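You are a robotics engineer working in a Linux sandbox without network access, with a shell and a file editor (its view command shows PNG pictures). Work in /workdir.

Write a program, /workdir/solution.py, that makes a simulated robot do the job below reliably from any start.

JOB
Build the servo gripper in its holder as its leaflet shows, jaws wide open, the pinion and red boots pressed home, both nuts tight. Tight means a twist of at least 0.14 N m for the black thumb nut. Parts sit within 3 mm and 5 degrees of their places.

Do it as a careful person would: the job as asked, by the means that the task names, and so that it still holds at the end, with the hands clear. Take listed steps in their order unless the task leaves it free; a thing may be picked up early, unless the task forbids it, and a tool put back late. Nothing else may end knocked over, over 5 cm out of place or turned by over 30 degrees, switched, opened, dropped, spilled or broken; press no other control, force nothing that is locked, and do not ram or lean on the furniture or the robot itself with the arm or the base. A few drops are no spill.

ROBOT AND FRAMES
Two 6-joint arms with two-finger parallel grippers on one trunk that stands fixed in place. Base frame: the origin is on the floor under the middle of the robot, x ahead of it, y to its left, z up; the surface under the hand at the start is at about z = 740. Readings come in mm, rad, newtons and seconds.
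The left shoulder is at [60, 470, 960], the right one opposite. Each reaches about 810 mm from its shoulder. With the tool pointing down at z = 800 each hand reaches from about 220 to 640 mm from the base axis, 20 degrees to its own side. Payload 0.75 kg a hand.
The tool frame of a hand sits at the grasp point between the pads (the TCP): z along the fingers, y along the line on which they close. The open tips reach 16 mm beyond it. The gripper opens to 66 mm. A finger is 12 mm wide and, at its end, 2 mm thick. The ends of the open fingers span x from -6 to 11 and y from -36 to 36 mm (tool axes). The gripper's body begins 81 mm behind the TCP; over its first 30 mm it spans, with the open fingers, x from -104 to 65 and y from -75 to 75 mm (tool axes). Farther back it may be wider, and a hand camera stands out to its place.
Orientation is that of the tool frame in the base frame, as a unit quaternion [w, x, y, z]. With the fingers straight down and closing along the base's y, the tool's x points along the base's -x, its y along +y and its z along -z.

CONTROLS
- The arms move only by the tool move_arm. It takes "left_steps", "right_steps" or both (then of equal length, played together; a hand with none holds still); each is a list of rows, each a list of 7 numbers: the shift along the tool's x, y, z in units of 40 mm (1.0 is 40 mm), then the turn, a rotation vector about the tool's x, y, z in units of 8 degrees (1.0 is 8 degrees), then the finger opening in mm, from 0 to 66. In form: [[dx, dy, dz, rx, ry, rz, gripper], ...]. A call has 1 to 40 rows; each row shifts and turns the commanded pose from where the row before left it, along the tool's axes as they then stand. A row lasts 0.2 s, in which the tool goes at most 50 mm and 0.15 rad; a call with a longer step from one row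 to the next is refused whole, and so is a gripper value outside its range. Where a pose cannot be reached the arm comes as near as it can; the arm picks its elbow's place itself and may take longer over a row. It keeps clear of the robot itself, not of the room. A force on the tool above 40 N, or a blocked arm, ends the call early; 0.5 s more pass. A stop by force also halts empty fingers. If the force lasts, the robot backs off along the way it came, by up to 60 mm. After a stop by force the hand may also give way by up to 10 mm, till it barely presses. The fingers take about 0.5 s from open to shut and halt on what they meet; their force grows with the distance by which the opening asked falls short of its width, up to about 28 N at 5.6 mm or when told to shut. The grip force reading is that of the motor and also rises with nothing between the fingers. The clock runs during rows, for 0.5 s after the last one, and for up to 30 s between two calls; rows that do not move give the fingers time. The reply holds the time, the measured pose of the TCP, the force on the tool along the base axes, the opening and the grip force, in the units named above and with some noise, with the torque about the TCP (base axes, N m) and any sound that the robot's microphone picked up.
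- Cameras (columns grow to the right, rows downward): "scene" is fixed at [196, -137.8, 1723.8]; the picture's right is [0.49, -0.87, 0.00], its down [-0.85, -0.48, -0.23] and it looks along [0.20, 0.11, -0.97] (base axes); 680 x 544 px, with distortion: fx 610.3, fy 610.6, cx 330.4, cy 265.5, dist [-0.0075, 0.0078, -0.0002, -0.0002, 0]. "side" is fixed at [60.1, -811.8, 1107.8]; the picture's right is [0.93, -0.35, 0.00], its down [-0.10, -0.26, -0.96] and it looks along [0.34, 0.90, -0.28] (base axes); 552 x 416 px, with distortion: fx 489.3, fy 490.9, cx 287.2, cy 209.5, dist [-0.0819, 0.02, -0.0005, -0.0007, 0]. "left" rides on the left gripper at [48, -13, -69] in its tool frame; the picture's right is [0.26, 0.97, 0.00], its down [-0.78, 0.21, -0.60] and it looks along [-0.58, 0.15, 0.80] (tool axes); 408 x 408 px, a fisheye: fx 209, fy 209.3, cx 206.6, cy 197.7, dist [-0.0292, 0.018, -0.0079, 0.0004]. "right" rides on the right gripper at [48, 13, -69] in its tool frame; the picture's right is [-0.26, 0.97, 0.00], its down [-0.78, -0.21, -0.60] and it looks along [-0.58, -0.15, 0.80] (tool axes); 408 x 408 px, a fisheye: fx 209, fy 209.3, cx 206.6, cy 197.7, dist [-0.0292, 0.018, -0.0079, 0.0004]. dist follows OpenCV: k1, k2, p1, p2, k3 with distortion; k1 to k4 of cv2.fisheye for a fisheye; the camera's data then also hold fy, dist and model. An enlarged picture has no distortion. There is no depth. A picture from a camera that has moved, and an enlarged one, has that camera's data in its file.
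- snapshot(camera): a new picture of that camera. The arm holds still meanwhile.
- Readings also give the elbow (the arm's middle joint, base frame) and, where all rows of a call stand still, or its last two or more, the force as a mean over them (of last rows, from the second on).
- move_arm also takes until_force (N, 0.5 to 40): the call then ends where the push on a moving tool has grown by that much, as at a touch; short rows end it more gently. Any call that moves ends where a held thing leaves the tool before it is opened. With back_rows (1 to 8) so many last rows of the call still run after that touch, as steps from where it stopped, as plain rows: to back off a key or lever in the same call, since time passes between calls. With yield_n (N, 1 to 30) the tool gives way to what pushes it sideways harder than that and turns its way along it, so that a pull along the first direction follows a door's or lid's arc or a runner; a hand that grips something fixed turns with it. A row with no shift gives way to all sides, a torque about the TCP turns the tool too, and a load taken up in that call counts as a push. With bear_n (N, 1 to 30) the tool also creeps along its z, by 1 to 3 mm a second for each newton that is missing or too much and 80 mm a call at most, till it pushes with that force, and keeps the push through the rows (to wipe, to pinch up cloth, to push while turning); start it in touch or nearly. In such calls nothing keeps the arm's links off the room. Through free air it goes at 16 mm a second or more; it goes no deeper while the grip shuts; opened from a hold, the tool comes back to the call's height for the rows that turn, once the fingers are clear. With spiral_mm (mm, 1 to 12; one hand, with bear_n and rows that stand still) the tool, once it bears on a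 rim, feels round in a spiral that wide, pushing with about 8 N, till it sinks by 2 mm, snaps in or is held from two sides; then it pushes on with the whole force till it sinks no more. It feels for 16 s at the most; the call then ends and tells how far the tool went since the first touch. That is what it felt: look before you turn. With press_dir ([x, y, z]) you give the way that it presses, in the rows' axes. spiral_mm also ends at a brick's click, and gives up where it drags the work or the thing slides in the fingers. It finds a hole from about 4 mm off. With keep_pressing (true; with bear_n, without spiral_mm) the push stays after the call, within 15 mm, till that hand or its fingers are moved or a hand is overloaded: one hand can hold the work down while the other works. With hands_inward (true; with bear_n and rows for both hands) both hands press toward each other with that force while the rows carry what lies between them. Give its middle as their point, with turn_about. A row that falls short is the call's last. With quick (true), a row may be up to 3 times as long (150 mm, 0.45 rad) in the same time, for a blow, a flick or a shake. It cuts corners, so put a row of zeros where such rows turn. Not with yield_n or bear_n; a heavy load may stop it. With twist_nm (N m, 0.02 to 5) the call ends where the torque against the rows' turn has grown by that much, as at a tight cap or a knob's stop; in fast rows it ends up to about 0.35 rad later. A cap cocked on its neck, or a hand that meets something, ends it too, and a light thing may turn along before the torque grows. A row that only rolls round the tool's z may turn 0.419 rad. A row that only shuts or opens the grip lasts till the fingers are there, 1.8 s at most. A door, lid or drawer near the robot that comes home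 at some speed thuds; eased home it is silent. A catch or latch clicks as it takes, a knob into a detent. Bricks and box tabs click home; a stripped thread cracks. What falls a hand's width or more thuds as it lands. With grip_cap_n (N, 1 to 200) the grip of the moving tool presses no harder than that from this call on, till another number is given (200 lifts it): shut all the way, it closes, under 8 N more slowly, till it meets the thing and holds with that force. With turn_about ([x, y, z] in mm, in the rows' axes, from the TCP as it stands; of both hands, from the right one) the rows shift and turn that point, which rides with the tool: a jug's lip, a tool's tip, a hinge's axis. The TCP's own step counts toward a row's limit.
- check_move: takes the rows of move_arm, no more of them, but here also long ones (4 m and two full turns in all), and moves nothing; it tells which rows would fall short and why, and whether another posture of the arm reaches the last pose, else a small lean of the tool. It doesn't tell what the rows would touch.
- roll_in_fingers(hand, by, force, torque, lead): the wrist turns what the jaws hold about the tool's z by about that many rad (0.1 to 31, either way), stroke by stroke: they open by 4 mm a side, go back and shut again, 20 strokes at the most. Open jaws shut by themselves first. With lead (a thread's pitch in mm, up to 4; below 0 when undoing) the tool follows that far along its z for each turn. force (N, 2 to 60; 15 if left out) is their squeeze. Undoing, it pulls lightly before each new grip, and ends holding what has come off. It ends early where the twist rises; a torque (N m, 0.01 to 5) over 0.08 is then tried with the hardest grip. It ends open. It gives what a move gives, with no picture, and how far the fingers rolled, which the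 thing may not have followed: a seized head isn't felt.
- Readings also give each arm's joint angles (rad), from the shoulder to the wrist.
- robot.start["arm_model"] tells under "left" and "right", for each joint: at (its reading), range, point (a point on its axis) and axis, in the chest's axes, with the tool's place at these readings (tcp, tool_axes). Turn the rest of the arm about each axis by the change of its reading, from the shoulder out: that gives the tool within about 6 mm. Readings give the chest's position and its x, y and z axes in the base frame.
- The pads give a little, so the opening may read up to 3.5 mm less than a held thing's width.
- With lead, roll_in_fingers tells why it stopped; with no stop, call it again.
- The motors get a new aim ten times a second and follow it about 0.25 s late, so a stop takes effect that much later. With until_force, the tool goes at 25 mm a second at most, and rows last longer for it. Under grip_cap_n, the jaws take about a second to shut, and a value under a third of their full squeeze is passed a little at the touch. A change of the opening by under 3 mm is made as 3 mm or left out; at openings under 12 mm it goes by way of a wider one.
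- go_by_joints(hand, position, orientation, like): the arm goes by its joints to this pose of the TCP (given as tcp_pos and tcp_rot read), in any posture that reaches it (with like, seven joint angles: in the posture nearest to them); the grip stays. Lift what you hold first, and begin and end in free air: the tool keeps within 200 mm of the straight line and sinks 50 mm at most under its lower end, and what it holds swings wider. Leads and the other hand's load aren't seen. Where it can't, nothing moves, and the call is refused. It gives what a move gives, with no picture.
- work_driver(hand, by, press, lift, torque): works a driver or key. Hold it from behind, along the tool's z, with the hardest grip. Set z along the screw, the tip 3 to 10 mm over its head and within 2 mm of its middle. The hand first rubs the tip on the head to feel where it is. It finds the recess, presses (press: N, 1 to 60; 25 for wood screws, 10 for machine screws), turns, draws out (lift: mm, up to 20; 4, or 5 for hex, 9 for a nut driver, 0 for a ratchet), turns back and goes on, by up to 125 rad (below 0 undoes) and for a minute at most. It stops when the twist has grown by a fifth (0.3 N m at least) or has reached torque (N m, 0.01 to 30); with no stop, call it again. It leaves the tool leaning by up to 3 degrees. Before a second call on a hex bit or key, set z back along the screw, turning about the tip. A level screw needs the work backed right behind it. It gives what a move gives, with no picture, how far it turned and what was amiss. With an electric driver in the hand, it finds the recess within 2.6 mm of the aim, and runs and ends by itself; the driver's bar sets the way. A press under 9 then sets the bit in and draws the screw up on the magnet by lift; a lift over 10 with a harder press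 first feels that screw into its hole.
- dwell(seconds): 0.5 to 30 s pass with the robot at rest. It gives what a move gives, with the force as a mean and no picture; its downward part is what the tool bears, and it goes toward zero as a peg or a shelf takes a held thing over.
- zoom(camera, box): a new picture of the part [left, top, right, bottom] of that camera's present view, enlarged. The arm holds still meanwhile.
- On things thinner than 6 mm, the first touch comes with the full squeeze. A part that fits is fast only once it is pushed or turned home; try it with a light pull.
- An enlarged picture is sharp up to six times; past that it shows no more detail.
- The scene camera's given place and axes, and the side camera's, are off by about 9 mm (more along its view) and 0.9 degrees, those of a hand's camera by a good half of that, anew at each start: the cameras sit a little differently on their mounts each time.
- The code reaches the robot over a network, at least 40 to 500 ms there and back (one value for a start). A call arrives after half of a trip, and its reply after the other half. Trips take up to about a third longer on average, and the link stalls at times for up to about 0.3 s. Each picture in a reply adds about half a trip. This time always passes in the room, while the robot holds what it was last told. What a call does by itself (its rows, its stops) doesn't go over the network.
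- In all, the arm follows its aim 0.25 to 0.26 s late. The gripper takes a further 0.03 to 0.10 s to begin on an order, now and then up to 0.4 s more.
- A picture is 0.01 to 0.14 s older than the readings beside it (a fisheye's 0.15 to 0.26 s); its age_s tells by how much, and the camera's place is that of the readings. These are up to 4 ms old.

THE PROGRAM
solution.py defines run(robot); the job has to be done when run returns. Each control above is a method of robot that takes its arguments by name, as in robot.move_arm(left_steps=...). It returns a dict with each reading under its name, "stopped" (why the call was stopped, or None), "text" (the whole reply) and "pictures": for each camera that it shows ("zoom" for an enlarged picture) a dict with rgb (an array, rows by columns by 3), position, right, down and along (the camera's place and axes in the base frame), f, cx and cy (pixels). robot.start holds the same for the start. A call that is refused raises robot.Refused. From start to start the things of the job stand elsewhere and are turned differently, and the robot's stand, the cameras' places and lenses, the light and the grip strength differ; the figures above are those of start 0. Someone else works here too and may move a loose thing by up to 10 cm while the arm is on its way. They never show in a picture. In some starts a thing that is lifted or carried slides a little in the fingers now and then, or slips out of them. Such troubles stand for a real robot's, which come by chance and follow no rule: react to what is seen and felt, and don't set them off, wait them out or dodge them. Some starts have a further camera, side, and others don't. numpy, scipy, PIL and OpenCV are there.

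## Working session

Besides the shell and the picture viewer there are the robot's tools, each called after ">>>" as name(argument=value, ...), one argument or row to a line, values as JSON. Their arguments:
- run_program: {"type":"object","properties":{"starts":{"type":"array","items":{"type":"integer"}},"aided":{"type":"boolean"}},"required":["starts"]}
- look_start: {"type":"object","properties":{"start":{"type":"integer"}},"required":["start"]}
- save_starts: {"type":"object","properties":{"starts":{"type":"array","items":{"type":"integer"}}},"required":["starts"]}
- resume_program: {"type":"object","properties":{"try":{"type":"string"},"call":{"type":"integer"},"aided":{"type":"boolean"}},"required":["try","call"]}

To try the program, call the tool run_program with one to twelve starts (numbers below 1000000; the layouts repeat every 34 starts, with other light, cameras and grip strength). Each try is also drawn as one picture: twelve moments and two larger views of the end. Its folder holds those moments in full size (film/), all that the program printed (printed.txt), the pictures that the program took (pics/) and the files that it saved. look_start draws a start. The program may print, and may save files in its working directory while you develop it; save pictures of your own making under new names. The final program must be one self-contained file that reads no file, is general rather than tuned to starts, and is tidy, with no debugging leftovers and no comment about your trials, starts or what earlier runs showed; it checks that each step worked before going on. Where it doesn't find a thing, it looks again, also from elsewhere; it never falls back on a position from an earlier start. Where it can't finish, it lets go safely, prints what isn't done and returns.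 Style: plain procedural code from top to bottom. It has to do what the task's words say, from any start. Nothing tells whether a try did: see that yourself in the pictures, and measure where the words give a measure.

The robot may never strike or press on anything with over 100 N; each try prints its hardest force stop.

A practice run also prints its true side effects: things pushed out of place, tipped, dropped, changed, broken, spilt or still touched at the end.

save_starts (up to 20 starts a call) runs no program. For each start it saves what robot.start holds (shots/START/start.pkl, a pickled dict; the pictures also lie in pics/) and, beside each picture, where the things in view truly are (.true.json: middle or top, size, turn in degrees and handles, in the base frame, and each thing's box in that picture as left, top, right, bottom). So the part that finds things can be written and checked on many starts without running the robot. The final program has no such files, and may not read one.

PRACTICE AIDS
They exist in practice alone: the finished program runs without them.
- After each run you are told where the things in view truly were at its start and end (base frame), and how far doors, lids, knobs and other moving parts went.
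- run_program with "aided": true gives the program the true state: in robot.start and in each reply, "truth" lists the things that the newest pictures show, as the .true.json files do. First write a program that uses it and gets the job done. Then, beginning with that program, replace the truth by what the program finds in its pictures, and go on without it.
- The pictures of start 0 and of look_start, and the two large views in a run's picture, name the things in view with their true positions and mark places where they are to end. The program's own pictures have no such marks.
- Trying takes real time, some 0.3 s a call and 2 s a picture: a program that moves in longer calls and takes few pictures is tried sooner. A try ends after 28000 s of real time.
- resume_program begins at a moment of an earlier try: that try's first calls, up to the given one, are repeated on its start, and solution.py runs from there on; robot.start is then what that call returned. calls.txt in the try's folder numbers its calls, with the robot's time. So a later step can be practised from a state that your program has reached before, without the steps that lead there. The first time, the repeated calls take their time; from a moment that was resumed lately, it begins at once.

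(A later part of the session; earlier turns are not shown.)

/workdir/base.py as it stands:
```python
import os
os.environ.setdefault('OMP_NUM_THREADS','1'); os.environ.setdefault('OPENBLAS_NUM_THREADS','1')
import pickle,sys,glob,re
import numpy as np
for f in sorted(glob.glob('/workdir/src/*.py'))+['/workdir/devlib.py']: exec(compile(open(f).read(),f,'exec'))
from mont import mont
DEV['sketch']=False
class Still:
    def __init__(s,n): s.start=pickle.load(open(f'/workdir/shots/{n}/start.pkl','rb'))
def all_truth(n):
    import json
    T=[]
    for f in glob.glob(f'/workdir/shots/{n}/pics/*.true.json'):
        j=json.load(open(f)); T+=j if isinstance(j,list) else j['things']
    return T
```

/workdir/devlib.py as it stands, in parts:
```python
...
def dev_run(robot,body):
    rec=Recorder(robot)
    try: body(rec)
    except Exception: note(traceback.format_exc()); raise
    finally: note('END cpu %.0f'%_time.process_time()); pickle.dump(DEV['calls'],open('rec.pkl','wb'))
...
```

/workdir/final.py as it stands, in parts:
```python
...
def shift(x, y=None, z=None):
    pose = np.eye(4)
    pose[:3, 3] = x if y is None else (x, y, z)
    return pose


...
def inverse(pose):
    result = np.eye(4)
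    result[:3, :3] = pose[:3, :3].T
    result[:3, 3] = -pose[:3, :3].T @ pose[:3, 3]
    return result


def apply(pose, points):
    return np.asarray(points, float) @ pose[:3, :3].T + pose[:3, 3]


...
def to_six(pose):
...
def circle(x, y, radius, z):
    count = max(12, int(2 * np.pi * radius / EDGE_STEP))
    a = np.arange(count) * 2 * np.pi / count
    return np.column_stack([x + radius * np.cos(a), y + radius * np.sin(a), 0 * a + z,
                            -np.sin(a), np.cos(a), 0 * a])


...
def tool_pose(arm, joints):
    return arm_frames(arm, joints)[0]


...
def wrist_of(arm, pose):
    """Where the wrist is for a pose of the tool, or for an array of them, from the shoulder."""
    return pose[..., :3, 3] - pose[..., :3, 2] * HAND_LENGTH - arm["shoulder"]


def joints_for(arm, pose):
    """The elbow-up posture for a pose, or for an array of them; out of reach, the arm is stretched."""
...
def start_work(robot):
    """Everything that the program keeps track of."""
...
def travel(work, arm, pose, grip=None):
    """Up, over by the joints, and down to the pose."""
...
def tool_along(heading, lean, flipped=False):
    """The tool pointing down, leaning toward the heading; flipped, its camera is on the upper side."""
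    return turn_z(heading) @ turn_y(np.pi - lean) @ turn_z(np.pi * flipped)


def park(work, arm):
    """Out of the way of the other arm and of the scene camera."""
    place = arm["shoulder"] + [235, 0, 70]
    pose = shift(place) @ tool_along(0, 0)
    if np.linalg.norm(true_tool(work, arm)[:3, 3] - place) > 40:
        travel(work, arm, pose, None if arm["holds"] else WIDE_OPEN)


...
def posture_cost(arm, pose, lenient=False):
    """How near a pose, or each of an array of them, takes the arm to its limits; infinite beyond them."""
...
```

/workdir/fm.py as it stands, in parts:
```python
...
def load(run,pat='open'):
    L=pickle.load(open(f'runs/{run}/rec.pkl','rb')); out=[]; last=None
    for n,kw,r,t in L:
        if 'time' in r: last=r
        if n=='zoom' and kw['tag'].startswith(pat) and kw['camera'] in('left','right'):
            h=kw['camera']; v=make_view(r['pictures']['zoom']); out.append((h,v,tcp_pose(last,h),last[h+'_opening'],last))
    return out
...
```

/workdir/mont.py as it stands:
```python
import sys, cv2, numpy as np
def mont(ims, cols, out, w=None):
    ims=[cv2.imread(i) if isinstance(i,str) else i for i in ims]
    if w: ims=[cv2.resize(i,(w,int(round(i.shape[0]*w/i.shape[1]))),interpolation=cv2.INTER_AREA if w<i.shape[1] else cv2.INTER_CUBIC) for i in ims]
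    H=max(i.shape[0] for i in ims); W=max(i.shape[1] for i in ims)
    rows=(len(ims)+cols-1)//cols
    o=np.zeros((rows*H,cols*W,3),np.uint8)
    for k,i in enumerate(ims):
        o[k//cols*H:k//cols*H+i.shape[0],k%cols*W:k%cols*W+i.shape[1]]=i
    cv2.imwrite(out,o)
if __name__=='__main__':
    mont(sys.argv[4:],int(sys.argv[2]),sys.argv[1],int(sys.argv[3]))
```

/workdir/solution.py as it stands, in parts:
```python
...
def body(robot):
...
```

```bash
cd /workdir && cat runs/027_start1/solution.py; python3 - <<'EOF'
import pickle,numpy as np
D=pickle.load(open('/workdir/runs/027_start1/body.pkl','rb')); print(type(D),len(D),D[0])
EOF
```

```text
import sys; sys.path.insert(0,'/workdir')
from base import *
import base
def run(robot): dev_run(robot,body)
def body(robot):
    work=start_work(robot); rng=np.random.default_rng(1); out=[]
    for a in work['arms'].values(): park(work,a)
    for hand in HANDS:
        arm=work['arms'][hand]; n=0
        travel(work,arm,shift(400,-arm['way']*100,900)@tool_along(0,0))
        while n<(500 if hand=='right' else 150):
            p=np.array([rng.uniform(230,450),rng.uniform(-350,300)*arm['way'],rng.uniform(755,920)])
            pose=shift(p)@tool_along(rng.uniform(-np.pi,np.pi),rng.uniform(0,55)*DEG)@turn_z(rng.uniform(-np.pi,np.pi))
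            if posture_cost(arm,pose)==np.inf: continue
            q=joints_for(arm,pose); w=arm_frames(arm,q)[2][3]
            if w[0]>300: continue
            n+=1
            q0=arm['joints']; P=[tool_pose(arm,q0+(q-q0)*s) for s in np.linspace(0,1,9)]
            rows=[[*map(float,to_six(inverse(a)@b)/ROW_UNITS),66.] for a,b in zip(P,P[1:])]
            try: r=robot.check_move(**{hand+'_steps':rows}); out.append((hand,q,r['text']))
            except robot.Refused as e: out.append((hand,q,'REFUSED '+str(e)))
        park(work,arm)
    pickle.dump((out,work['arms']),open('body.pkl','wb'))
<class 'tuple'> 2 [('left', array([0.79769932, 0.00636218, 2.3045807 , 0.5455428 , 0.49585756,
       2.24070177]), 'every row is in reach'), ('left', array([ 0.95980539,  0.19002669,  1.997644  , -0.60772721,  0.77909616,
       -0.16824387]), 'every row is in reach'), ('left', array([ 0.91787469,  0.28774831,  2.1583631 , -0.58306167,  1.34179706,
       -2.28409275]), 'every row is in reach'), ('left', array([ 0.85841594,  0.1495011 ,  2.43819318,  0.33058044,  0.28137952,
       -1.09673958]), 'every row is in reach'), ('left', array([ 1.36179012,  0.85312393,  1.62101515, -1.30365704,  0.93902947,
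       -2.63163054]), "left hand would fall short: row 8 (row 8: the arm would meet the robot's body; short by 15.0 mm and 0.262 rad; another posture of the arm reaches the last pose)"), ('left', array([ 1.03820355,  0.02523648,  2.25151858, -0.20040248,  0.86117789,
       -1.22806464]), 'every row is in reach'), ('left', array([ 1.20410818,  0.8839315 ,  1.14476999, -0.14622253,  1.33988522,
       -1.36471758]), 'every row is in reach'), ('left', array([ 1.19963349,  0.25868552,  2.40800176, -0.85220051,  0.58479139,
       -0.69369176]), "left hand would fall short: row 8 (row 8: the arm would meet the robot's body; short by 17.0 mm and 0.175 rad; no clear posture reaches the last pose from here; it does with the tool turned by [-0.122, 0.227, -0.035] rad about the base axes)"), ('left', array([ 1.18453798,  0.55613735,  1.83464278, -0.32900036,  0.83866065,
       -2.76088036]), "left hand would fall short: row 8 (row 8: the arm would meet the robot's body; short by 2.0 mm and 0.052 rad; no clear posture reaches the last pose from here; it does with the tool turned by [-0.244, 0.07, -0.052] rad about the base axes)"), ('left', array([ 1.01560133,  0.14182655,  2.17879881, -0.59297691,  1.14209715,
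       -1.05255648]), 'every row is in reach'), ('left', array([ 1.26299893,  0.6583548 ,  1.36234174, -0.45337854,  1.03613974,
        0.99832721]), 'every row is in reach'), ('left', array([ 1.10136905,  0.57031248,  1.34041294,  0.11464921,  0.97888046,
       -2.45215342]), 'every row is in reach'), ('left', array([ 1.16349199,  0.20496195,  2.21931016, -0.7073497 ,  0.7190078 ,
        1.58693659]), 'every row is in reach'), ('left', array([ 1.29305877,  0.77783382,  1.2690635 , -0.42734826,  1.35696939,
       -1.15958234]), 'every row is in reach'), ('left', array([ 1.2417936 ,  0.64008175,  1.45808454, -0.33743255,  1.243938  ,
        1.11104507]), 'every row is in reach'), ('left', array([ 1.05228957,  0.32579675,  1.89738597, -0.09018269,  0.82307369,
       -2.27098654]), 'every row is in reach'), ('left', array([ 1.20361968,  0.66690503,  1.41282629, -0.24672908,  1.15673728,
       -1.74319714]), 'every row is in reach'), ('left', array([ 1.17507978,  0.43099608,  1.68156868, -0.40120624,  1.7679594 ,
       -0.78002484]), 'every row is in reach'), ('left', array([ 1.34487076,  0.61516266,  1.79239404, -0.69737844,  0.94129512,
       -1.79203814]), "left hand would fall short: row 7, 8 (row 7: the arm would meet the robot's body; short by 16.0 mm and 0.332 rad; no clear posture reaches the last pose from here; it does with the tool turned by [-0.087, 0.244, 0.0] rad about the base axes)"), ('left', array([ 1.15111734,  0.14990956,  2.42854685, -0.64931079,  0.58397249,
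       -0.50088591]), "left hand would fall short: row 8 (row 8: the arm would meet the robot's body; short by 18.0 mm and 0.157 rad; no clear posture reaches the last pose from here; it does with the tool turned by [0.14, 0.209, 0.07] rad about the base axes)"), ('left', array([ 1.12503649,  0.55347827,  1.74154715, -0.16767365,  1.16148215,
       -0.9267743 ]), 'every row is in reach'), ('left', array([ 1.29406924,  0.33759667,  2.01951371, -0.87648672,  0.583078  ,
        1.60079742]), 'every row is in reach'), ('left', array([0.61689585, 0.27085365, 2.39602015, 0.15047826, 0.52257361,
       1.96157777]), 'every row is in reach'), ('left', array([ 0.86195552,  0.15549753,  2.27879563, -0.76936139,  0.63908925,
       -2.69574699]), 'every row is in reach'), ('left', array([ 1.17606067e+00,  5.65633945e-01,  1.29362152e+00, -2.55498878e-03,
        1.27972550e+00,  2.56117406e+00]), 'every row is in reach'), ('left', array([ 1.32530566,  0.65052922,  1.44636197, -0.64289797,  0.82118809,
       -0.60088983]), 'every row is in reach'), ('left', array([ 1.3950598 ,  0.77898904,  1.59351269, -0.98104483,  0.96985354,
       -0.98749288]), "left hand would fall short: row 7, 8 (row 7: the arm would meet the robot's body; short by 17.0 mm and 0.279 rad; no clear posture reaches the last pose from here; it does with the tool turned by [-0.052, 0.524, -0.017] rad about the base axes)"), ('left', array([ 0.96204065,  0.03709605,  2.06711339, -0.03767952,  0.76153025,
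       -1.26364424]), 'every row is in reach'), ('left', array([ 1.37090686,  0.66474958,  1.54154042, -0.66323191,  1.0892499 ,
        1.12898181]), 'every row is in reach'), ('left', array([ 1.22846379,  0.68392507,  1.23597797, -0.5395867 ,  0.68637901,
       -0.73032987]), 'every row is in reach'), ('left', array([ 0.9420061 ,  0.01576683,  2.21366653, -0.16348503,  1.02834132,
        0.27389989]), 'every row is in reach'), ('left', array([ 1.12861224,  0.39432268,  1.58543616, -0.0659359 ,  1.52765551,
        0.72476451]), 'every row is in reach'), ('left', array([ 0.65301896, -0.08728267,  2.53770458,  0.41324373,  0.55727191,
       -2.75702006]), 'every row is in reach'), ('left', array([1.1071664 , 0.83719967, 1.18299347, 0.32872124, 0.90317809,
       2.04099198]), 'every row is in reach'), ('left', array([ 1.33567507,  0.9108192 ,  1.11774402, -0.26590563,  0.5911399 ,
       -2.6716576 ]), "left hand would fall short: row 8 (row 8: the arm would meet the robot's body; short by 25.0 mm and 0.297 rad; no clear posture reaches the last pose from here; it does with the tool turned by [-0.105, 0.192, -0.14] rad about the base axes)"), ('left', array([ 1.12703611,  0.65820668,  1.27628226, -0.15831365,  1.34345447,
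        1.72657682]), 'every row is in reach'), ('left', array([ 1.20651939,  1.06204059,  0.72575213,  0.15059944,  1.46765602,
       -1.08022937]), 'every row is in reach'), ('left', array([ 1.2473347 ,  0.99183414,  0.70173829, -0.20638365,  1.46781733,
        2.81797799]), 'every row is in reach'), ('left', array([ 1.16401102,  0.29176203,  2.31330291, -0.92518472,  1.23437706,
        1.98482746]), 'every row is in reach'), ('left', array([ 1.04825392,  0.06789286,  2.28915589, -0.17976846,  0.62654772,
        1.94590857]), 'every row is in reach'), ('left', array([ 0.86001648,  0.2027366 ,  2.04805088, -0.67147124,  0.898658  ,
        2.30449742]), 'every row is in reach'), ('left', array([ 1.26569791,  0.65806743,  1.57495562, -0.85456916,  0.82538614,
       -0.1012063 ]), 'every row is in reach'), ('left', array([ 1.22574635,  0.79066619,  1.20783138,  0.10709876,  0.97572206,
       -0.36168713]), 'every row is in reach'), ('left', array([ 0.20135113,  0.09295786,  2.58304179,  1.66016684,  0.64174748,
       -2.27512593]), 'every row is in reach'), ('left', array([ 0.73220135,  0.02462954,  2.11202505, -0.27519204,  1.2682916 ,
        0.08060538]), 'every row is in reach'), ('left', array([ 0.70053849,  0.09880983,  2.39593269,  0.10088424,  0.618923  ,
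       -2.65364596]), 'every row is in reach'), ('left', array([ 1.25029118,  0.38502971,  1.94054114, -0.46959199,  0.79048237,
        0.18688672]), 'every row is in reach'), ('left', array([ 1.16076964,  0.5071654 ,  1.57570836, -0.03325782,  1.05882425,
       -0.13420417]), 'every row is in reach'), ('left', array([ 0.90669112,  0.4899263 ,  2.00822132,  0.01413788,  0.67451286,
       -1.71043184]), 'every row is in reach'), ('left', array([ 1.36843795,  0.2082651 ,  2.41517711, -0.85979425,  1.0770048 ,
       -0.26527761]), "left hand would fall short: row 8 (row 8: the arm would meet the robot's body; short by 4.0 mm and 0.052 rad; no clear posture reaches the last pose from here; it does with the tool turned by [0.105, 0.157, 0.175] rad about the base axes)"), ('left', array([ 0.62246161,  0.1530971 ,  2.57933247,  0.09867693,  0.38247092,
       -1.61093355]), 'every row is in reach'), ('left', array([ 1.30942143,  0.89313382,  1.10514089, -0.48140951,  1.45625242,
        1.05170865]), 'every row is in reach'), ('left', array([ 0.91239755,  0.50570644,  1.99823548, -0.35470349,  0.66419595,
       -1.33787086]), 'every row is in reach'), ('left', array([ 0.78617624,  0.13558621,  2.13882675,  0.30144763,  0.57286735,
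       -2.12103649]), 'every row is in reach'), ('left', array([ 0.57262086, -0.09311622,  2.44181687,  0.05081187,  0.8272477 ,
       -1.78904191]), 'every row is in reach'), ('left', array([0.28425856, 0.03060966, 2.53775053, 0.76476008, 0.69258549,
       2.14078148]), 'every row is in reach'), ('left', array([1.06425434, 0.44153324, 1.89006813, 0.14980186, 0.60619085,
       2.78816914]), 'every row is in reach'), ('left', array([ 1.00050249,  0.3065316 ,  1.93019727, -0.52007054,  0.53946606,
       -1.86985872]), 'every row is in reach'), ('left', array([ 1.14429318,  0.94982197,  1.0319887 , -0.9954836 ,  0.84843577,
       -1.65833129]), 'every row is in reach'), ('left', array([ 1.39005404,  0.83008588,  1.39250051, -0.6605331 ,  0.88562773,
       -1.12174606]), "left hand would fall short: row 7, 8 (row 7: the arm would meet the robot's body; short by 16.0 mm and 0.192 rad; no clear posture reaches the last pose from here; it does with the tool turned by [-0.087, 0.506, -0.087] rad about the base axes)"), ('left', array([ 0.32407763, -0.20988656,  2.67981226,  0.93707758,  0.49842609,
       -0.13506003]), 'every row is in reach'), ('left', array([ 1.07661529,  0.56235413,  1.3991801 , -0.07168548,  1.0382432 ,
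       -1.63674888]), 'every row is in reach'), ('left', array([ 1.19937302,  0.71262236,  1.12327494,  0.39816613,  0.72253427,
       -1.2939229 ]), 'every row is in reach'), ('left', array([ 1.16755961,  0.8760671 ,  0.96687582, -0.53057081,  2.00445247,
       -0.89585253]), 'every row is in reach'), ('left', array([ 1.30911018,  0.47407398,  1.70829842, -0.59084165,  0.71332777,
       -1.2456385 ]), 'every row is in reach'), ('left', array([1.19449831, 0.98863103, 1.02763702, 1.01276542, 0.53935201,
       1.27324024]), 'every row is in reach'), ('left', array([0.19782381, 0.32415087, 2.51734222, 1.77058628, 0.5605941 ,
       2.87761312]), 'every row is in reach'), ('left', array([ 1.1997049 ,  0.54825887,  1.43322385, -0.0551225 ,  1.3039515 ,
       -0.38346761]), 'every row is in reach'), ('left', array([ 1.22814334,  0.58659831,  1.27601457, -0.41800529,  1.18751641,
        0.42278318]), 'every row is in reach'), ('left', array([ 0.84588155,  0.27501019,  2.35736755, -0.07848557,  0.47021656,
       -1.06009722]), 'every row is in reach'), ('left', array([ 1.14702397,  0.5353533 ,  2.16047508, -1.12705725,  0.85136237,
        2.01124816]), 'every row is in reach'), ('left', array([ 0.57257316, -0.22495662,  2.32079148,  0.03893356,  1.08201932,
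       -2.1365457 ]), 'every row is in reach'), ('left', array([ 1.22957463,  0.59537569,  1.26076488, -0.2004649 ,  0.77767108,
        0.03030965]), 'every row is in reach'), ('left', array([ 1.13905498,  0.70000559,  1.56016344,  0.04251862,  0.91076468,
       -0.47329844]), 'every row is in reach'), ('left', array([ 1.13197978,  0.43928111,  2.56347704, -1.71669343,  0.69359536,
       -1.02963755]), "left hand would fall short: row 7, 8 (row 7: the arm would meet the robot's body; short by 18.0 mm and 0.279 rad; no clear posture reaches the last pose from here; it does with the tool turned by [-0.052, 0.524, 0.0] rad about the base axes)"), ('left', array([ 1.11327514,  0.61099928,  1.62258931, -0.27701761,  1.17698401,
        1.99181884]), 'every row is in reach'), ('left', array([0.99611543, 0.45144588, 1.75076051, 0.25494747, 0.77839983,
       0.14275733]), 'every row is in reach'), ('left', array([ 0.92916718,  0.50314184,  1.9579372 , -0.72934114,  1.24259265,
        2.41873985]), 'every row is in reach'), ('left', array([ 1.16274731,  0.50177361,  1.85346418, -0.62519643,  0.9061364 ,
        2.77017106]), 'every row is in reach'), ('left', array([ 1.23695156,  1.05253072,  0.727327  , -0.0445273 ,  1.41675226,
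       -2.81991359]), 'every row is in reach'), ('left', array([1.19116746e+00, 4.59627993e-01, 1.40171009e+00, 4.64578645e-04,
       1.28084252e+00, 4.47673932e-01]), 'every row is in reach'), ('left', array([1.28508877, 1.0356598 , 0.85913841, 0.15430572, 0.54269614,
       0.79332426]), 'every row is in reach'), ('left', array([ 1.30558021,  0.92734631,  1.14323653, -0.46378305,  1.38412175,
       -0.33810632]), "left hand would fall short: row 8 (row 8: the arm would meet the robot's body; short by 4.0 mm and 0.035 rad; no clear posture reaches the last pose from here; it does with the tool turned by [-0.244, 0.07, -0.07] rad about the base axes)"), ('left', array([ 1.24652991,  0.44230105,  1.78106644, -0.71498645,  0.72535722,
        2.18510922]), 'every row is in reach'), ('left', array([ 1.26775509,  0.90198974,  0.92277085, -0.28929929,  1.88436091,
        0.85602522]), 'every row is in reach'), ('left', array([ 1.33818901,  0.60086112,  1.54883832, -0.54092793,  0.95916629,
        0.99617848]), 'every row is in reach'), ('left', array([ 0.92879824, -0.04018816,  2.60623576, -0.69689476,  0.66208453,
        1.96867067]), 'every row is in reach'), ('left', array([ 0.86618517, -0.09885713,  2.3032688 , -0.14005604,  1.03389139,
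        1.75499584]), 'every row is in reach'), ('left', array([ 0.97053189,  0.32918599,  2.31026449, -0.64620346,  0.30271305,
< truncated lines 113-578 >
... the robot's body; short by 22.0 mm and 0.087 rad; no clear posture reaches the last pose from here)"), ('right', array([ 1.42416611,  0.41177879,  1.80957767, -0.89287452,  1.31161763,
       -0.12332565]), 'every row is in reach'), ('right', array([ 0.93513121,  0.21856111,  2.63288765, -1.41994796,  0.41973422,
        1.3901218 ]), "right hand would fall short: row 8 (row 8: the arm would meet the robot's body; short by 7.0 mm and 0.017 rad; no clear posture reaches the last pose from here; it does with the tool turned by [-0.175, 0.157, -0.105] rad about the base axes)"), ('right', array([ 1.1321557 ,  0.16641174,  2.1357833 , -0.39913893,  0.62957659,
       -2.32620866]), 'every row is in reach'), ('right', array([ 1.21823926,  0.8307144 ,  1.41824407, -0.91219252,  1.00230571,
       -1.38620098]), 'every row is in reach'), ('right', array([ 1.23660209,  0.53433156,  1.61152149, -1.11212409,  0.79353935,
       -0.59882243]), 'every row is in reach'), ('right', array([ 1.11984199,  0.30914841,  1.91809223, -0.11755132,  0.97531046,
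       -1.95027576]), 'every row is in reach'), ('right', array([1.13111014, 0.80101897, 1.21716359, 0.50496896, 0.86177451,
       0.72919077]), 'every row is in reach'), ('right', array([ 1.27749998,  0.69807434,  1.51082198, -1.16121861,  0.39852089,
        0.09982894]), 'every row is in reach'), ('right', array([ 1.1498719 ,  0.00979071,  2.23038187, -0.75953793,  1.00792512,
        1.34883923]), 'every row is in reach'), ('right', array([ 1.44727397,  0.44238373,  2.1089865 , -1.24517883,  0.91908692,
       -0.90472559]), "right hand would fall short: row 7, 8 (row 7: the arm would meet the robot's body; short by 17.0 mm and 0.332 rad; no clear posture reaches the last pose from here; it does with the tool turned by [-0.035, 0.262, -0.017] rad about the base axes)"), ('right', array([ 1.11899975,  0.44560196,  2.05910131, -0.39260826,  1.10126378,
        1.70771593]), 'every row is in reach'), ('right', array([0.53576601, 0.07825688, 2.50601559, 0.68784896, 0.44741519,
       1.20094031]), 'every row is in reach'), ('right', array([ 1.43217544,  0.74558768,  1.63899976, -1.07748804,  0.77266289,
       -2.40737898]), "right hand would fall short: row 6, 7, 8 (row 6: the arm would meet the robot's body; short by 16.0 mm and 0.279 rad; no clear posture reaches the last pose from here)"), ('right', array([ 1.05639731,  0.46200644,  1.7091529 , -0.22015085,  1.12495615,
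       -0.78176305]), 'every row is in reach'), ('right', array([ 0.96852976,  0.55566554,  1.86730472, -1.1516382 ,  0.49686465,
       -1.65248148]), 'every row is in reach'), ('right', array([ 0.78386425,  0.43840954,  2.24126905, -0.52124564,  0.81890876,
       -1.21841565]), 'every row is in reach'), ('right', array([ 1.08426383,  0.74858512,  1.50041314, -1.03005801,  1.23656749,
        1.32502532]), 'every row is in reach'), ('right', array([ 1.09176475,  0.70239061,  1.45358549,  0.15929848,  0.94269785,
       -2.25436379]), 'every row is in reach'), ('right', array([ 1.40321387,  0.58793012,  1.41190744, -0.8740975 ,  1.3240758 ,
       -1.52489416]), 'every row is in reach'), ('right', array([ 1.0869238 ,  0.41453189,  1.9235155 , -0.28435991,  1.31109202,
        0.53796646]), 'every row is in reach'), ('right', array([ 1.08800011,  0.35824097,  2.00098513, -0.71927634,  1.36056433,
        0.88688181]), 'every row is in reach'), ('right', array([ 1.0865466 ,  0.52116668,  1.88672025, -0.89491805,  0.34526225,
        1.28149079]), 'every row is in reach'), ('right', array([ 1.06080732,  0.46587331,  1.65260613,  0.38375784,  0.42020561,
       -1.73503817]), 'every row is in reach'), ('right', array([ 0.85379588,  0.22283586,  2.42915127, -0.15108272,  0.45089875,
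       -2.67302577]), 'every row is in reach'), ('right', array([ 0.99240145,  0.20232593,  2.13004179, -0.14524028,  0.28317175,
        0.6876241 ]), 'every row is in reach'), ('right', array([ 1.39125717,  0.16818159,  2.18342938, -1.42220389,  0.62888102,
        0.36294395]), 'every row is in reach'), ('right', array([ 0.83161542,  0.47364214,  2.08898908, -1.50641443,  0.62153109,
        0.2802247 ]), 'every row is in reach'), ('right', array([ 1.0334274 , -0.01807075,  2.34546501, -0.54653397,  0.7203304 ,
       -2.8347391 ]), 'every row is in reach'), ('right', array([ 1.06634685,  0.55637054,  2.03154323, -1.41090768,  0.75147311,
       -0.51368654]), 'every row is in reach'), ('right', array([ 0.94093952,  0.21571209,  2.47535286, -0.77751526,  0.77892039,
        0.90907063]), 'every row is in reach'), ('right', array([ 1.37262481,  0.78117009,  1.2062585 , -0.42882296,  0.71176779,
        2.6123727 ]), 'every row is in reach'), ('right', array([ 1.41271317,  0.57969966,  2.02951381, -0.84244841,  1.08934251,
        2.3918343 ]), "right hand would fall short: row 7, 8 (row 7: the arm would meet the robot's body; short by 8.0 mm and 0.035 rad; no clear posture reaches the last pose from here; it does with the tool turned by [-0.105, 0.419, -0.314] rad about the base axes)"), ('right', array([ 1.10972679,  0.492378  ,  1.91775556, -0.47933593,  0.57179223,
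       -2.1385187 ]), 'every row is in reach'), ('right', array([ 1.11701423,  0.72056214,  1.31783121,  0.02821624,  1.10223196,
       -0.20556339]), 'every row is in reach'), ('right', array([ 0.92342112,  0.20069544,  2.27951318,  1.69853294,  0.44041923,
       -0.94666772]), 'every row is in reach'), ('right', array([ 0.660077  ,  0.17899068,  2.31515193, -0.05679613,  0.6884139 ,
       -0.2779583 ]), 'every row is in reach'), ('right', array([1.06288782, 0.48765668, 1.42528319, 0.35741498, 1.2647278 ,
       1.17817067]), 'every row is in reach'), ('right', array([ 1.10902135,  0.44683287,  1.56457622, -0.09494471,  0.54572814,
        1.30761658]), 'every row is in reach'), ('right', array([ 1.00566401,  0.2479334 ,  2.02961894, -0.00374092,  0.86053969,
       -2.31774003]), 'every row is in reach'), ('right', array([ 1.26820985,  0.51826953,  2.16317112, -1.60105755,  0.42176988,
       -0.53414972]), "right hand would fall short: row 7, 8 (row 7: the arm would meet the robot's body; short by 26.0 mm and 0.279 rad; no clear posture reaches the last pose from here; it does with the tool turned by [-0.122, 0.506, 0.105] rad about the base axes)"), ('right', array([ 1.07657102,  0.49607416,  1.70821158, -0.58196222,  1.46604269,
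        0.16376702]), 'every row is in reach'), ('right', array([ 1.37862786,  0.90473841,  1.10789059, -0.44580974,  1.30411734,
       -0.09126211]), "right hand would fall short: row 8 (row 8: the arm would meet the robot's body; short by 14.0 mm and 0.105 rad; no clear posture reaches the last pose from here; it does with the tool turned by [0.0, 0.262, -0.052] rad about the base axes)"), ('right', array([ 1.08605858,  0.20982993,  2.00268643, -0.07067656,  0.65749295,
       -0.53496038]), 'every row is in reach'), ('right', array([ 0.68128941, -0.08638937,  2.38674042, -0.01039678,  0.91244053,
        0.18996697]), 'every row is in reach'), ('right', array([ 1.18220178,  0.72921206,  1.1938825 , -0.42727861,  0.46575706,
       -0.07082512]), 'every row is in reach'), ('right', array([ 0.80922418, -0.02332236,  2.20585901, -0.12231846,  0.95341043,
       -0.13345412]), 'every row is in reach'), ('right', array([ 1.36591289,  0.94118122,  1.2804599 , -1.41352349,  0.34060189,
        1.30229363]), "right hand would fall short: row 8 (row 8: the arm would meet the robot's body; short by 38.0 mm and 0.14 rad; no clear posture reaches the last pose from here; it does with the tool turned by [0.017, 0.349, 0.384] rad about the base axes)"), ('right', array([ 1.1082627 ,  0.60798217,  1.5316063 , -0.963531  ,  1.25058617,
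        2.30221521]), 'every row is in reach'), ('right', array([1.1936409 , 1.04572027, 0.89605698, 0.24759297, 1.08188258,
       1.81297977]), 'every row is in reach'), ('right', array([ 1.09030511,  0.69446103,  1.61171561, -0.07804141,  1.0781078 ,
       -2.28158929]), 'every row is in reach'), ('right', array([ 1.18359603,  0.81607311,  1.21217504, -0.13503472,  0.98640475,
        1.29652566]), 'every row is in reach'), ('right', array([ 1.16370553,  0.46261766,  1.58582663,  0.03144322,  1.11966643,
       -1.30693955]), 'every row is in reach'), ('right', array([ 0.94206214,  0.27607208,  2.07708299, -1.03930918,  0.82425688,
        0.07872266]), 'every row is in reach'), ('right', array([ 0.8468049 , -0.06842615,  2.5790571 , -0.34581773,  0.57250049,
        0.87671327]), 'every row is in reach'), ('right', array([ 1.0273047 ,  0.44230994,  1.69776648, -0.10420917,  0.79672024,
        2.18821709]), 'every row is in reach'), ('right', array([ 1.29837225,  0.22670123,  2.50707333, -1.14230202,  0.92981948,
       -0.64044252]), "right hand would fall short: row 7, 8 (row 7: the arm would meet the robot's body; short by 15.0 mm and 0.209 rad; no clear posture reaches the last pose from here; it does with the tool turned by [-0.07, 0.209, -0.157] rad about the base axes)"), ('right', array([ 0.56546203,  0.07678263,  2.41613704,  0.02951072,  0.54429927,
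       -1.27829329]), 'every row is in reach'), ('right', array([ 1.18302561,  0.47902273,  1.64693409, -0.55289338,  0.79670048,
        2.48272679]), 'every row is in reach'), ('right', array([ 1.02298245,  0.35480677,  1.90979733, -0.07622039,  0.47226584,
       -0.92420923]), 'every row is in reach'), ('right', array([ 0.7944971 ,  0.43902994,  2.15391004,  0.18458197,  0.80715268,
       -1.90559645]), 'every row is in reach'), ('right', array([ 1.04129688,  0.4509743 ,  1.88436203, -0.03944264,  0.71616754,
        1.73324245]), 'every row is in reach'), ('right', array([ 1.40895163,  0.68228186,  1.34676412, -0.9208405 ,  1.07181332,
        1.03642605]), 'every row is in reach'), ('right', array([ 1.23004875,  0.74714627,  1.36863672,  0.07169954,  0.67548155,
       -1.74059689]), 'every row is in reach'), ('right', array([ 0.95499716,  0.12154049,  2.28859633, -0.87877118,  0.96105286,
       -1.68682569]), 'every row is in reach'), ('right', array([ 1.02586367,  0.65809115,  1.62584169, -0.1570066 ,  0.91702663,
       -1.85131215]), 'every row is in reach'), ('right', array([ 1.3867425 ,  0.47801109,  2.1413996 , -0.79120294,  1.11773097,
        1.01152943]), "right hand would fall short: row 7, 8 (row 7: the arm would meet the robot's body; short by 18.0 mm and 0.14 rad; no clear posture reaches the last pose from here)"), ('right', array([ 0.83789663,  0.26909463,  2.07001674,  0.15421589,  0.85033746,
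       -2.32526998]), 'every row is in reach'), ('right', array([ 1.00415524,  0.60366888,  2.04606118, -1.56765851,  0.63116401,
        1.21839523]), 'every row is in reach'), ('right', array([ 1.00020684,  0.4719165 ,  2.11096289, -1.13444349,  0.91391171,
        0.74052148]), 'every row is in reach'), ('right', array([ 0.79683634,  0.59490576,  2.12305704,  1.58338015,  0.77239577,
       -0.39040248]), 'every row is in reach'), ('right', array([ 1.11119675,  0.74971403,  1.1645147 , -0.33929026,  0.48033557,
       -0.51816517]), 'every row is in reach'), ('right', array([ 0.70404243, -0.01201709,  2.20938105, -0.34980175,  0.70855915,
        2.33920958]), 'every row is in reach'), ('right', array([ 1.24056209,  0.83959258,  1.1616259 , -0.36301903,  1.73551189,
        0.82908124]), 'every row is in reach'), ('right', array([ 1.24615379,  0.30357398,  1.98485788, -0.82960885,  1.41225939,
        1.74739038]), 'every row is in reach'), ('right', array([ 1.15516319,  1.09780599,  0.63727312, -0.24317596,  2.01736903,
       -1.51579929]), 'every row is in reach'), ('right', array([ 1.28390974,  0.81788383,  1.3617004 , -0.94276281,  0.47691736,
       -1.26237908]), "right hand would fall short: row 8 (row 8: the arm would meet the robot's body; short by 26.0 mm and 0.244 rad; no clear posture reaches the last pose from here; it does with the tool turned by [-0.192, 0.157, -0.035] rad about the base axes)"), ('right', array([ 1.14194017,  0.94771027,  0.78773944, -0.18845944,  1.20615241,
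       -2.58499018]), 'every row is in reach'), ('right', array([ 1.25482802,  0.39735683,  2.44193015, -1.75684663,  0.54598675,
       -1.44176224]), "right hand would fall short: row 7, 8 (row 7: the arm would meet the robot's body; short by 38.0 mm and 0.559 rad; no clear posture reaches the last pose from here; it does with the tool turned by [0.105, 0.471, 0.192] rad about the base axes)"), ('right', array([1.12860362e+00, 3.88386796e-01, 1.66223172e+00, 1.97197849e-03,
       1.00412986e+00, 2.37577802e+00]), 'every row is in reach'), ('right', array([ 1.01147524,  0.47516523,  2.29952027, -1.29137847,  0.93567272,
       -1.89086055]), 'every row is in reach'), ('right', array([ 0.36251086,  0.12225986,  2.45382237,  0.44682039,  0.82474102,
       -0.68038735]), 'every row is in reach'), ('right', array([ 1.13942058,  0.73844545,  1.16115956, -0.16761961,  1.54823296,
       -0.78237655]), 'every row is in reach'), ('right', array([ 1.2347222 ,  0.93181322,  0.97115681, -1.01480841,  1.10386276,
        2.84885847]), 'every row is in reach'), ('right', array([ 1.17772398,  0.88968117,  0.88055332, -0.01807525,  1.28063308,
       -1.40839901]), 'every row is in reach'), ('right', array([1.15429127, 0.54271405, 1.4056255 , 0.02050539, 1.07302523,
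       2.59057118]), 'every row is in reach'), ('right', array([0.7997947 , 0.39208991, 2.14359465, 0.96247615, 0.27775516,
       2.71752023]), 'every row is in reach'), ('right', array([ 0.85630251,  0.34541298,  2.39786905, -0.80299216,  0.59825955,
       -2.52922055]), 'every row is in reach'), ('right', array([ 0.75680161,  0.41887234,  2.21457778, -0.09146402,  0.90600719,
       -1.82505753]), 'every row is in reach'), ('right', array([ 1.14930714,  0.44928432,  1.88564688, -0.02613867,  0.59662752,
        0.82492468]), 'every row is in reach'), ('right', array([ 1.03674231,  0.21676444,  2.48689743, -0.90914824,  0.76290783,
       -1.51951756]), "right hand would fall short: row 8 (row 8: the arm would meet the robot's body; short by 27.0 mm and 0.332 rad; another posture of the arm reaches the last pose)"), ('right', array([ 1.12486658,  0.65346596,  1.38231526,  0.00779986,  1.1140105 ,
       -1.46868509]), 'every row is in reach'), ('right', array([ 0.80618533, -0.04048458,  2.14958691, -0.26266421,  0.9308742 ,
        1.27882452]), 'every row is in reach'), ('right', array([ 1.07613249,  0.30230243,  1.93893382, -0.63771259,  0.73661013,
       -2.66053206]), 'every row is in reach'), ('right', array([ 1.08792473,  0.72114226,  1.49246043, -0.05007579,  1.30986615,
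       -0.29263118]), 'every row is in reach'), ('right', array([ 1.05891008,  0.77542327,  1.50983958, -0.96474021,  1.12636608,
       -1.70211233]), 'every row is in reach'), ('right', array([ 1.10226159,  0.04127091,  2.09634655, -0.13410829,  0.94481487,
        0.80818963]), 'every row is in reach')]
```

```bash
cd /workdir && cat > t73.py <<'EOF'
from base import *
D,arms=pickle.load(open('runs/027_start1/body.pkl','rb'))
S=[]
for h,q,t in D:
    if 'REFUSED' in t: continue
    a=arms[h]; T=tool_pose(a,q)
    if t!='every row is in reach' and 'body' not in t: continue
    S.append((a,q,T,'body' in t, posture_cost(a,T)<np.inf, posture_cost(a,T,True)<np.inf,t))
print(len(S),sum(s[3] for s in S),'strict ok',sum(s[4] for s in S),'of which body',sum(s[4] and s[3] for s in S),'lenient',sum(s[5] for s in S),sum(s[5] and s[3] for s in S))
for a,q,T,b,ok,_,t in S:
    if b and ok:
        w=wrist_of(a,T)+a['shoulder']; P=apply(T,HAND_POINTS); k=np.hypot(P[:,0],P[:,1]).argmin()
        print(a['hand'][0],'tcp',T[:3,3].round(),'wrist',w.round(),'near',P[k].round(),'own',HAND_POINTS[k].round(),re.findall(r'short by [^;]*',t)[0],'cost %.1f'%posture_cost(a,T))
print('free with nearest')
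F=[]
for a,q,T,b,ok,_,t in S:
    if not b:
        P=apply(T,HAND_POINTS); F.append(P)
F=np.vstack(F); F[:,1]=np.abs(F[:,1])
for z in range(740,1100,30):
    print(z,[int(F[(F[:,2]>=z)&(F[:,2]<z+30)&(F[:,1]>=y)&(F[:,1]<y+30),0].min(initial=999)) for y in range(0,300,30)])
EOF
python3 t73.py
```

```text
650 54 strict ok 396 of which body 0 lenient 460 2
free with nearest
740 [255, 249, 234, 246, 272, 280, 234, 202, 276, 324]
770 [171, 185, 196, 236, 215, 204, 189, 171, 233, 271]
800 [158, 171, 176, 122, 124, 171, 147, 161, 167, 174]
830 [146, 148, 143, 110, 115, 121, 124, 127, 125, 158]
860 [125, 100, 81, 110, 102, 115, 127, 123, 122, 147]
890 [109, 86, 86, 88, 112, 77, 92, 131, 119, 124]
920 [88, 99, 83, 78, 52, 50, 62, 81, 108, 112]
950 [54, 95, 106, 110, 28, 32, 35, 52, 119, 68]
980 [63, 79, 66, 76, 65, 56, 45, 80, 85, 83]
1010 [59, 54, 38, 76, 53, 68, 85, 100, 97, 75]
1040 [60, 53, 49, 58, 69, 73, 94, 116, 108, 83]
1070 [77, 90, 82, 85, 103, 110, 127, 140, 124, 117]
```

```bash
cd /workdir && cat > solution.py <<'EOF'
import sys; sys.path.insert(0,'/workdir')
from base import *
import base
def run(robot): dev_run(robot,body)
def body(robot):
    work=start_work(robot); rng=np.random.default_rng(2); out=[]
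    for a in work['arms'].values(): park(work,a)
    for hand in ('right',):
        arm=work['arms'][hand]; n=0
        travel(work,arm,shift(400,-arm['way']*100,900)@tool_along(0,0))
        while n<1500:
            p=np.array([rng.uniform(250,400),rng.uniform(-120,140)*arm['way'],rng.uniform(752,790)])
            pose=shift(p)@tool_along(rng.uniform(-np.pi,np.pi),rng.uniform(0,60)*DEG,rng.random()<.5)
            if posture_cost(arm,pose)==np.inf: continue
            if apply(pose,HAND_CORNERS)[:,0].min()>230: continue
            q=joints_for(arm,pose)
            n+=1
            q0=arm['joints']; P=[tool_pose(arm,q0+(q-q0)*s) for s in np.linspace(0,1,7)]
            rows=[[*map(float,to_six(inverse(a)@b)/ROW_UNITS),34.] for a,b in zip(P,P[1:])]
            try: r=robot.check_move(**{hand+'_steps':rows}); out.append((hand,q,r['text']))
            except robot.Refused as e: out.append((hand,q,'REFUSED '+str(e)))
        park(work,arm)
    pickle.dump((out,work['arms']),open('body.pkl','wb'))
EOF
```

```text
(no output)
```

>>> run_program(
  starts=[6],
  aided=true,
)

```text
start 6: the program ran to its end; ended at 512 s after 1504 calls; force stops 0; side effects: none; picture: runs/033_start6/film.png
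truly, at the start (base frame, mm): gripper servo middle [284.0, -4.0, 761.0], turned 27.0 degrees; guide plate middle [410.0, 127.0, 746.0], turned -15.0 degrees; gripper cover middle [375.0, 2.0, 744.0], turned -138.0 degrees; rack jaw middle [283.0, -114.0, 765.0], turned -113.0 degrees; rack jaw middle [290.0, 87.0, 765.0], turned -107.0 degrees; pinion middle [428.0, -101.0, 752.0], turned -39.0 degrees; finger boot middle [512.0, -130.0, 749.0], turned -58.0 degrees; black thumb nut middle [551.0, 89.0, 748.0], turned -120.0 degrees; finger boot middle [583.0, 14.0, 749.0], turned 71.0 degrees; black thumb nut middle [375.0, -84.0, 748.0], turned -36.0 degrees; battery middle [328.0, -275.0, 747.0], turned -86.0 degrees; battery middle [286.0, -275.0, 747.0], turned -93.0 degrees; yellow gear motor middle [405.0, -275.0, 751.0], turned -90.0 degrees; gripper housing middle [485.0, -5.0, 778.0], turned -90.0 degrees; rover wheel middle [406.0, -355.0, 771.0], turned 0.0 degrees; bumper middle [303.0, -385.0, 749.0], turned -96.0 degrees
truly, at the end (base frame, mm): gripper servo middle [284.0, -4.0, 761.0], turned 27.0 degrees; guide plate middle [410.0, 127.0, 746.0], turned -15.0 degrees; gripper cover middle [375.0, 2.0, 744.0], turned -138.0 degrees; rack jaw middle [283.0, -114.0, 765.0], turned -113.0 degrees; rack jaw middle [290.0, 87.0, 765.0], turned -107.0 degrees; pinion middle [428.0, -101.0, 752.0], turned -39.0 degrees; finger boot middle [512.0, -130.0, 749.0], turned -58.0 degrees; black thumb nut middle [551.0, 89.0, 748.0], turned -120.0 degrees; finger boot middle [583.0, 14.0, 749.0], turned 71.0 degrees; black thumb nut middle [375.0, -84.0, 748.0], turned -36.0 degrees; spacer sleeve middle [310.0, -470.0, 754.0], turned 90.0 degrees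; spacer sleeve middle [316.0, -520.0, 754.0], turned 90.0 degrees; bumper middle [303.0, -385.0, 749.0], turned -96.0 degrees; spacer sleeve middle [310.0, -570.0, 754.0], turned 90.0 degrees; rover wheel middle [406.0, -355.0, 771.0], turned 0.0 degrees; rover chassis middle [480.0, -520.0, 780.0], turned -90.0 degrees
```

```bash
cd /workdir && cat > t73.py <<'EOF'
from base import *
D,arms=pickle.load(open('runs/033_start6/body.pkl','rb'))
S=[]
for h,q,t in D:
    if 'REFUSED' in t: continue
    a=arms[h]; T=tool_pose(a,q)
    if t!='every row is in reach' and 'body' not in t: continue
    S.append((a,q,T,'body' in t,t))
print(len(S),sum(s[3] for s in S))
for a,q,T,b,t in [s for s in S if s[3]][:25]:
        w=wrist_of(a,T)+a['shoulder']; P=apply(T,HAND_POINTS); k=P[:,0].argmin()
        print('tcp',T[:3,3].round(),'wrist',w.round(),'cam',apply(T,[-104,0,-106]).round(),'q',q.round(1),re.findall(r'short by [^;]*',t)[0][9:],'c %.1f'%posture_cost(a,T))
import cv2
im=np.full((700,1400,3),255,np.uint8)
for a,q,T,b,t in S:
    c=apply(T,[-104,0,-106]); col=(0,0,255) if b else (160,160,160)
    cv2.circle(im,(int(350+c[1]*1.6),int(700-(c[0]-100)*2)),3 if b else 2,col,-1)
    if abs(c[1])<70: cv2.circle(im,(int(700+(c[0]-100)*2),int(700-(c[2]-740)*2.5)),3 if b else 2,col,-1)
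cv2.imwrite('v/a.png',im)
EOF
python3 t73.py
```

```text
1500 19
tcp [301. -74. 759.] wrist [239. -34. 945.] cam [187.  -1. 819.] q [ 1.2  0.7  1.6 -0.5  1.  -1.1] 5.0 mm and 0.087 rad c 0.7
tcp [297.  47. 756.] wrist [237.  92. 941.] cam [188. 129. 816.] q [ 1.3  1.2  0.7 -0.4  1.4 -1.2] 6.0 mm and 0.07 rad c 4.4
tcp [307.  72. 776.] wrist [232.  31. 956.] cam [185.   5. 827.] q [ 1.2  0.9  1.2 -0.4  0.8 -2.1] 8.0 mm and 0.122 rad c 0.8
tcp [323. -68. 763.] wrist [239. -94. 942.] cam [ 189. -109.  812.] q [ 1.1  0.6  1.8 -0.7  0.5 -1.7] 7.0 mm and 0.122 rad c 0.4
tcp [251.  17. 758.] wrist [ 247. -110.  912.] cam [252.  29. 906.] q [ 1.1  0.7  1.9  1.7  0.3 -2. ] 6.0 mm and 0.035 rad c 1.6
tcp [302.  59. 759.] wrist [244.  32. 948.] cam [182.   3. 826.] q [ 1.2  0.9  1.2 -0.3  0.8 -2.2] 9.0 mm and 0.122 rad c 0.8
tcp [250.  78. 760.] wrist [235.  36. 955.] cam [277. 151. 887.] q [ 1.2  0.9  1.2 -0.   0.8  0. ] 4.0 mm and 0.017 rad c 1.3
tcp [291.  -6. 784.] wrist [227. -59. 965.] cam [184. -95. 837.] q [ 1.2  0.6  1.7 -0.4  0.5 -2.3] 4.0 mm and 0.087 rad c 1.3
tcp [ 262. -102.  768.] wrist [228.  16. 925.] cam [221.  39. 787.] q [ 1.2  0.9  1.3 -0.4  1.5 -0.5] 5.0 mm and 0.07 rad c 1.0
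tcp [279.  94. 768.] wrist [224.   9. 940.] cam [201. -27. 806.] q [ 1.2  0.8  1.4 -0.3  0.4 -2.7] 33.0 mm and 0.471 rad c 1.5
tcp [292. -77. 752.] wrist [ 231. -127.  936.] cam [ 186. -164.  808.] q [ 1.1  0.6  2.  -0.6  0.3 -2.1] 30.0 mm and 0.506 rad c 2.1
tcp [277. -87. 761.] wrist [232. -41. 950.] cam [185.   8. 828.] q [ 1.2  0.7  1.6 -0.4  1.  -0.9] 4.0 mm and 0.052 rad c 1.1
tcp [317.  41. 783.] wrist [224.  54. 959.] cam [176.  61. 827.] q [ 1.3  0.9  1.1 -0.5  1.1 -1.5] 6.0 mm and 0.087 rad c 1.2
tcp [250. -98. 783.] wrist [235.  52. 914.] cam [249. -86. 931.] q [ 1.2  1.   1.  -0.3  1.9  2.8] 6.0 mm and 0.07 rad c 1.6
tcp [317. -85. 781.] wrist [ 225. -101.  957.] cam [ 178. -110.  826.] q [ 1.2  0.6  1.9 -0.8  0.6 -1.5] 10.0 mm and 0.192 rad c 1.2
tcp [266.  -6. 753.] wrist [232. -45. 946.] cam [ 181. -102.  829.] q [ 1.2  0.7  1.6 -0.2  0.6 -2.7] 20.0 mm and 0.367 rad c 1.7
tcp [259. -78. 768.] wrist [231.   0. 949.] cam [213.  53. 821.] q [ 1.2  0.8  1.4 -0.3  1.3 -0.6] 4.0 mm and 0.052 rad c 1.0
tcp [258. -10. 758.] wrist [224.  74. 936.] cam [274. -51. 899.] q [ 1.3  1.1  0.9 -0.3  1.6  2.5] 6.0 mm and 0.035 rad c 2.0
tcp [299.  46. 758.] wrist [249.  43. 951.] cam [172.  38. 835.] q [ 1.2  0.9  1.1 -0.3  1.  -1.9] 4.0 mm and 0.052 rad c 0.9
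```

View /workdir/v/a.png

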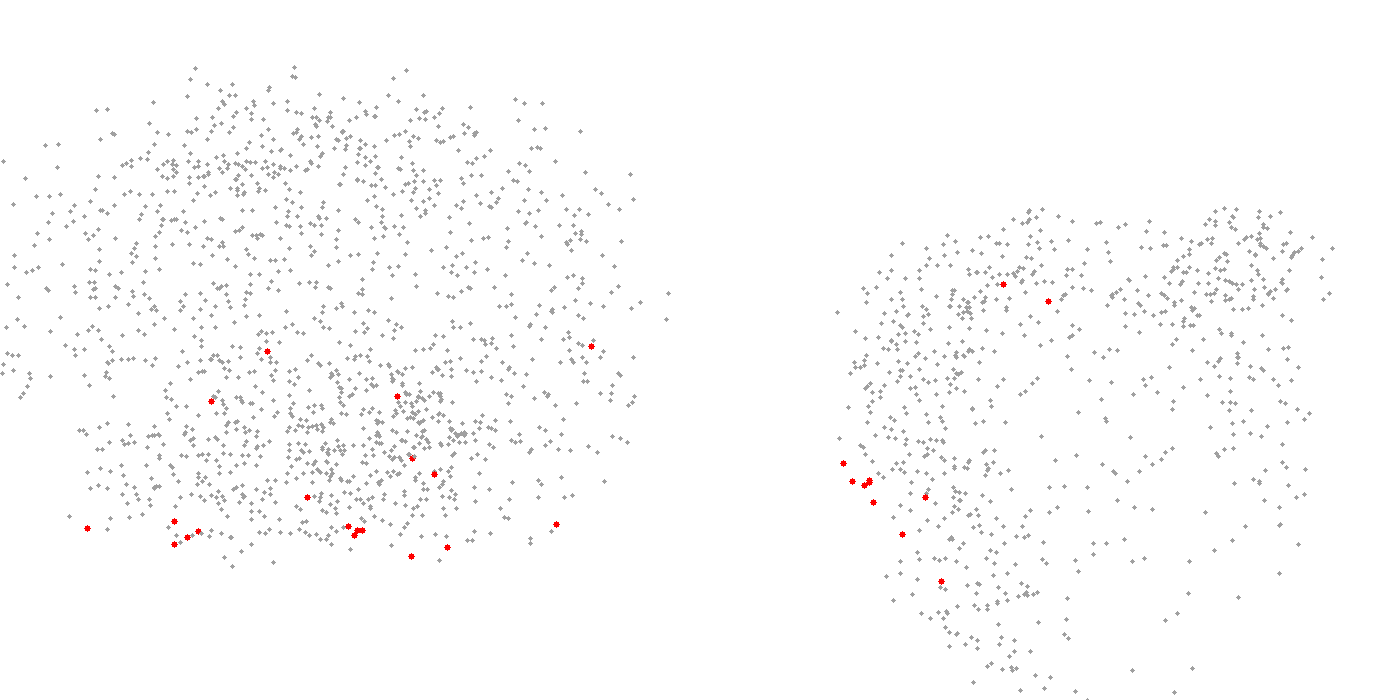

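```bash
cd /workdir && cat >> t73.py <<'EOF'
D2,arms2=pickle.load(open('runs/027_start1/body.pkl','rb'))
for h,q,t in D2:
    a=arms2[h]; T=tool_pose(a,q)
    if (t=='every row is in reach' or 'body' in t) and posture_cost(a,T)<np.inf: S.append((a,q,T,'body' in t,t))
B=np.array([s[3] for s in S]); P=np.array([apply(s[2],HAND_CORNERS) for s in S])
res=[]
for X in range(170,240,5):
    for Z in range(790,900,5):
        hit=((P[...,0]<X)&(P[...,2]<Z)).any(1); res.append(((B&~hit).sum(),(hit&~B).sum(),X,Z))
for m in range(0,6): print(m,sorted(r for r in res if r[0]==m)[:3])
print(len(HAND_CORNERS))
EOF
python3 t73.py | tail -7
```

```text
0 [(np.int64(0), np.int64(66), 175, 855), (np.int64(0), np.int64(70), 180, 845), (np.int64(0), np.int64(74), 185, 835)]
1 [(np.int64(1), np.int64(63), 195, 820), (np.int64(1), np.int64(89), 195, 825), (np.int64(1), np.int64(107), 200, 820)]
2 [(np.int64(2), np.int64(43), 175, 850), (np.int64(2), np.int64(57), 185, 830), (np.int64(2), np.int64(82), 190, 830)]
3 [(np.int64(3), np.int64(26), 170, 855), (np.int64(3), np.int64(28), 175, 845), (np.int64(3), np.int64(34), 170, 860)]
4 [(np.int64(4), np.int64(24), 185, 820), (np.int64(4), np.int64(42), 180, 835), (np.int64(4), np.int64(75), 200, 815)]
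5 [(np.int64(5), np.int64(21), 170, 850), (np.int64(5), np.int64(70), 205, 810), (np.int64(5), np.int64(99), 210, 810)]
22
```

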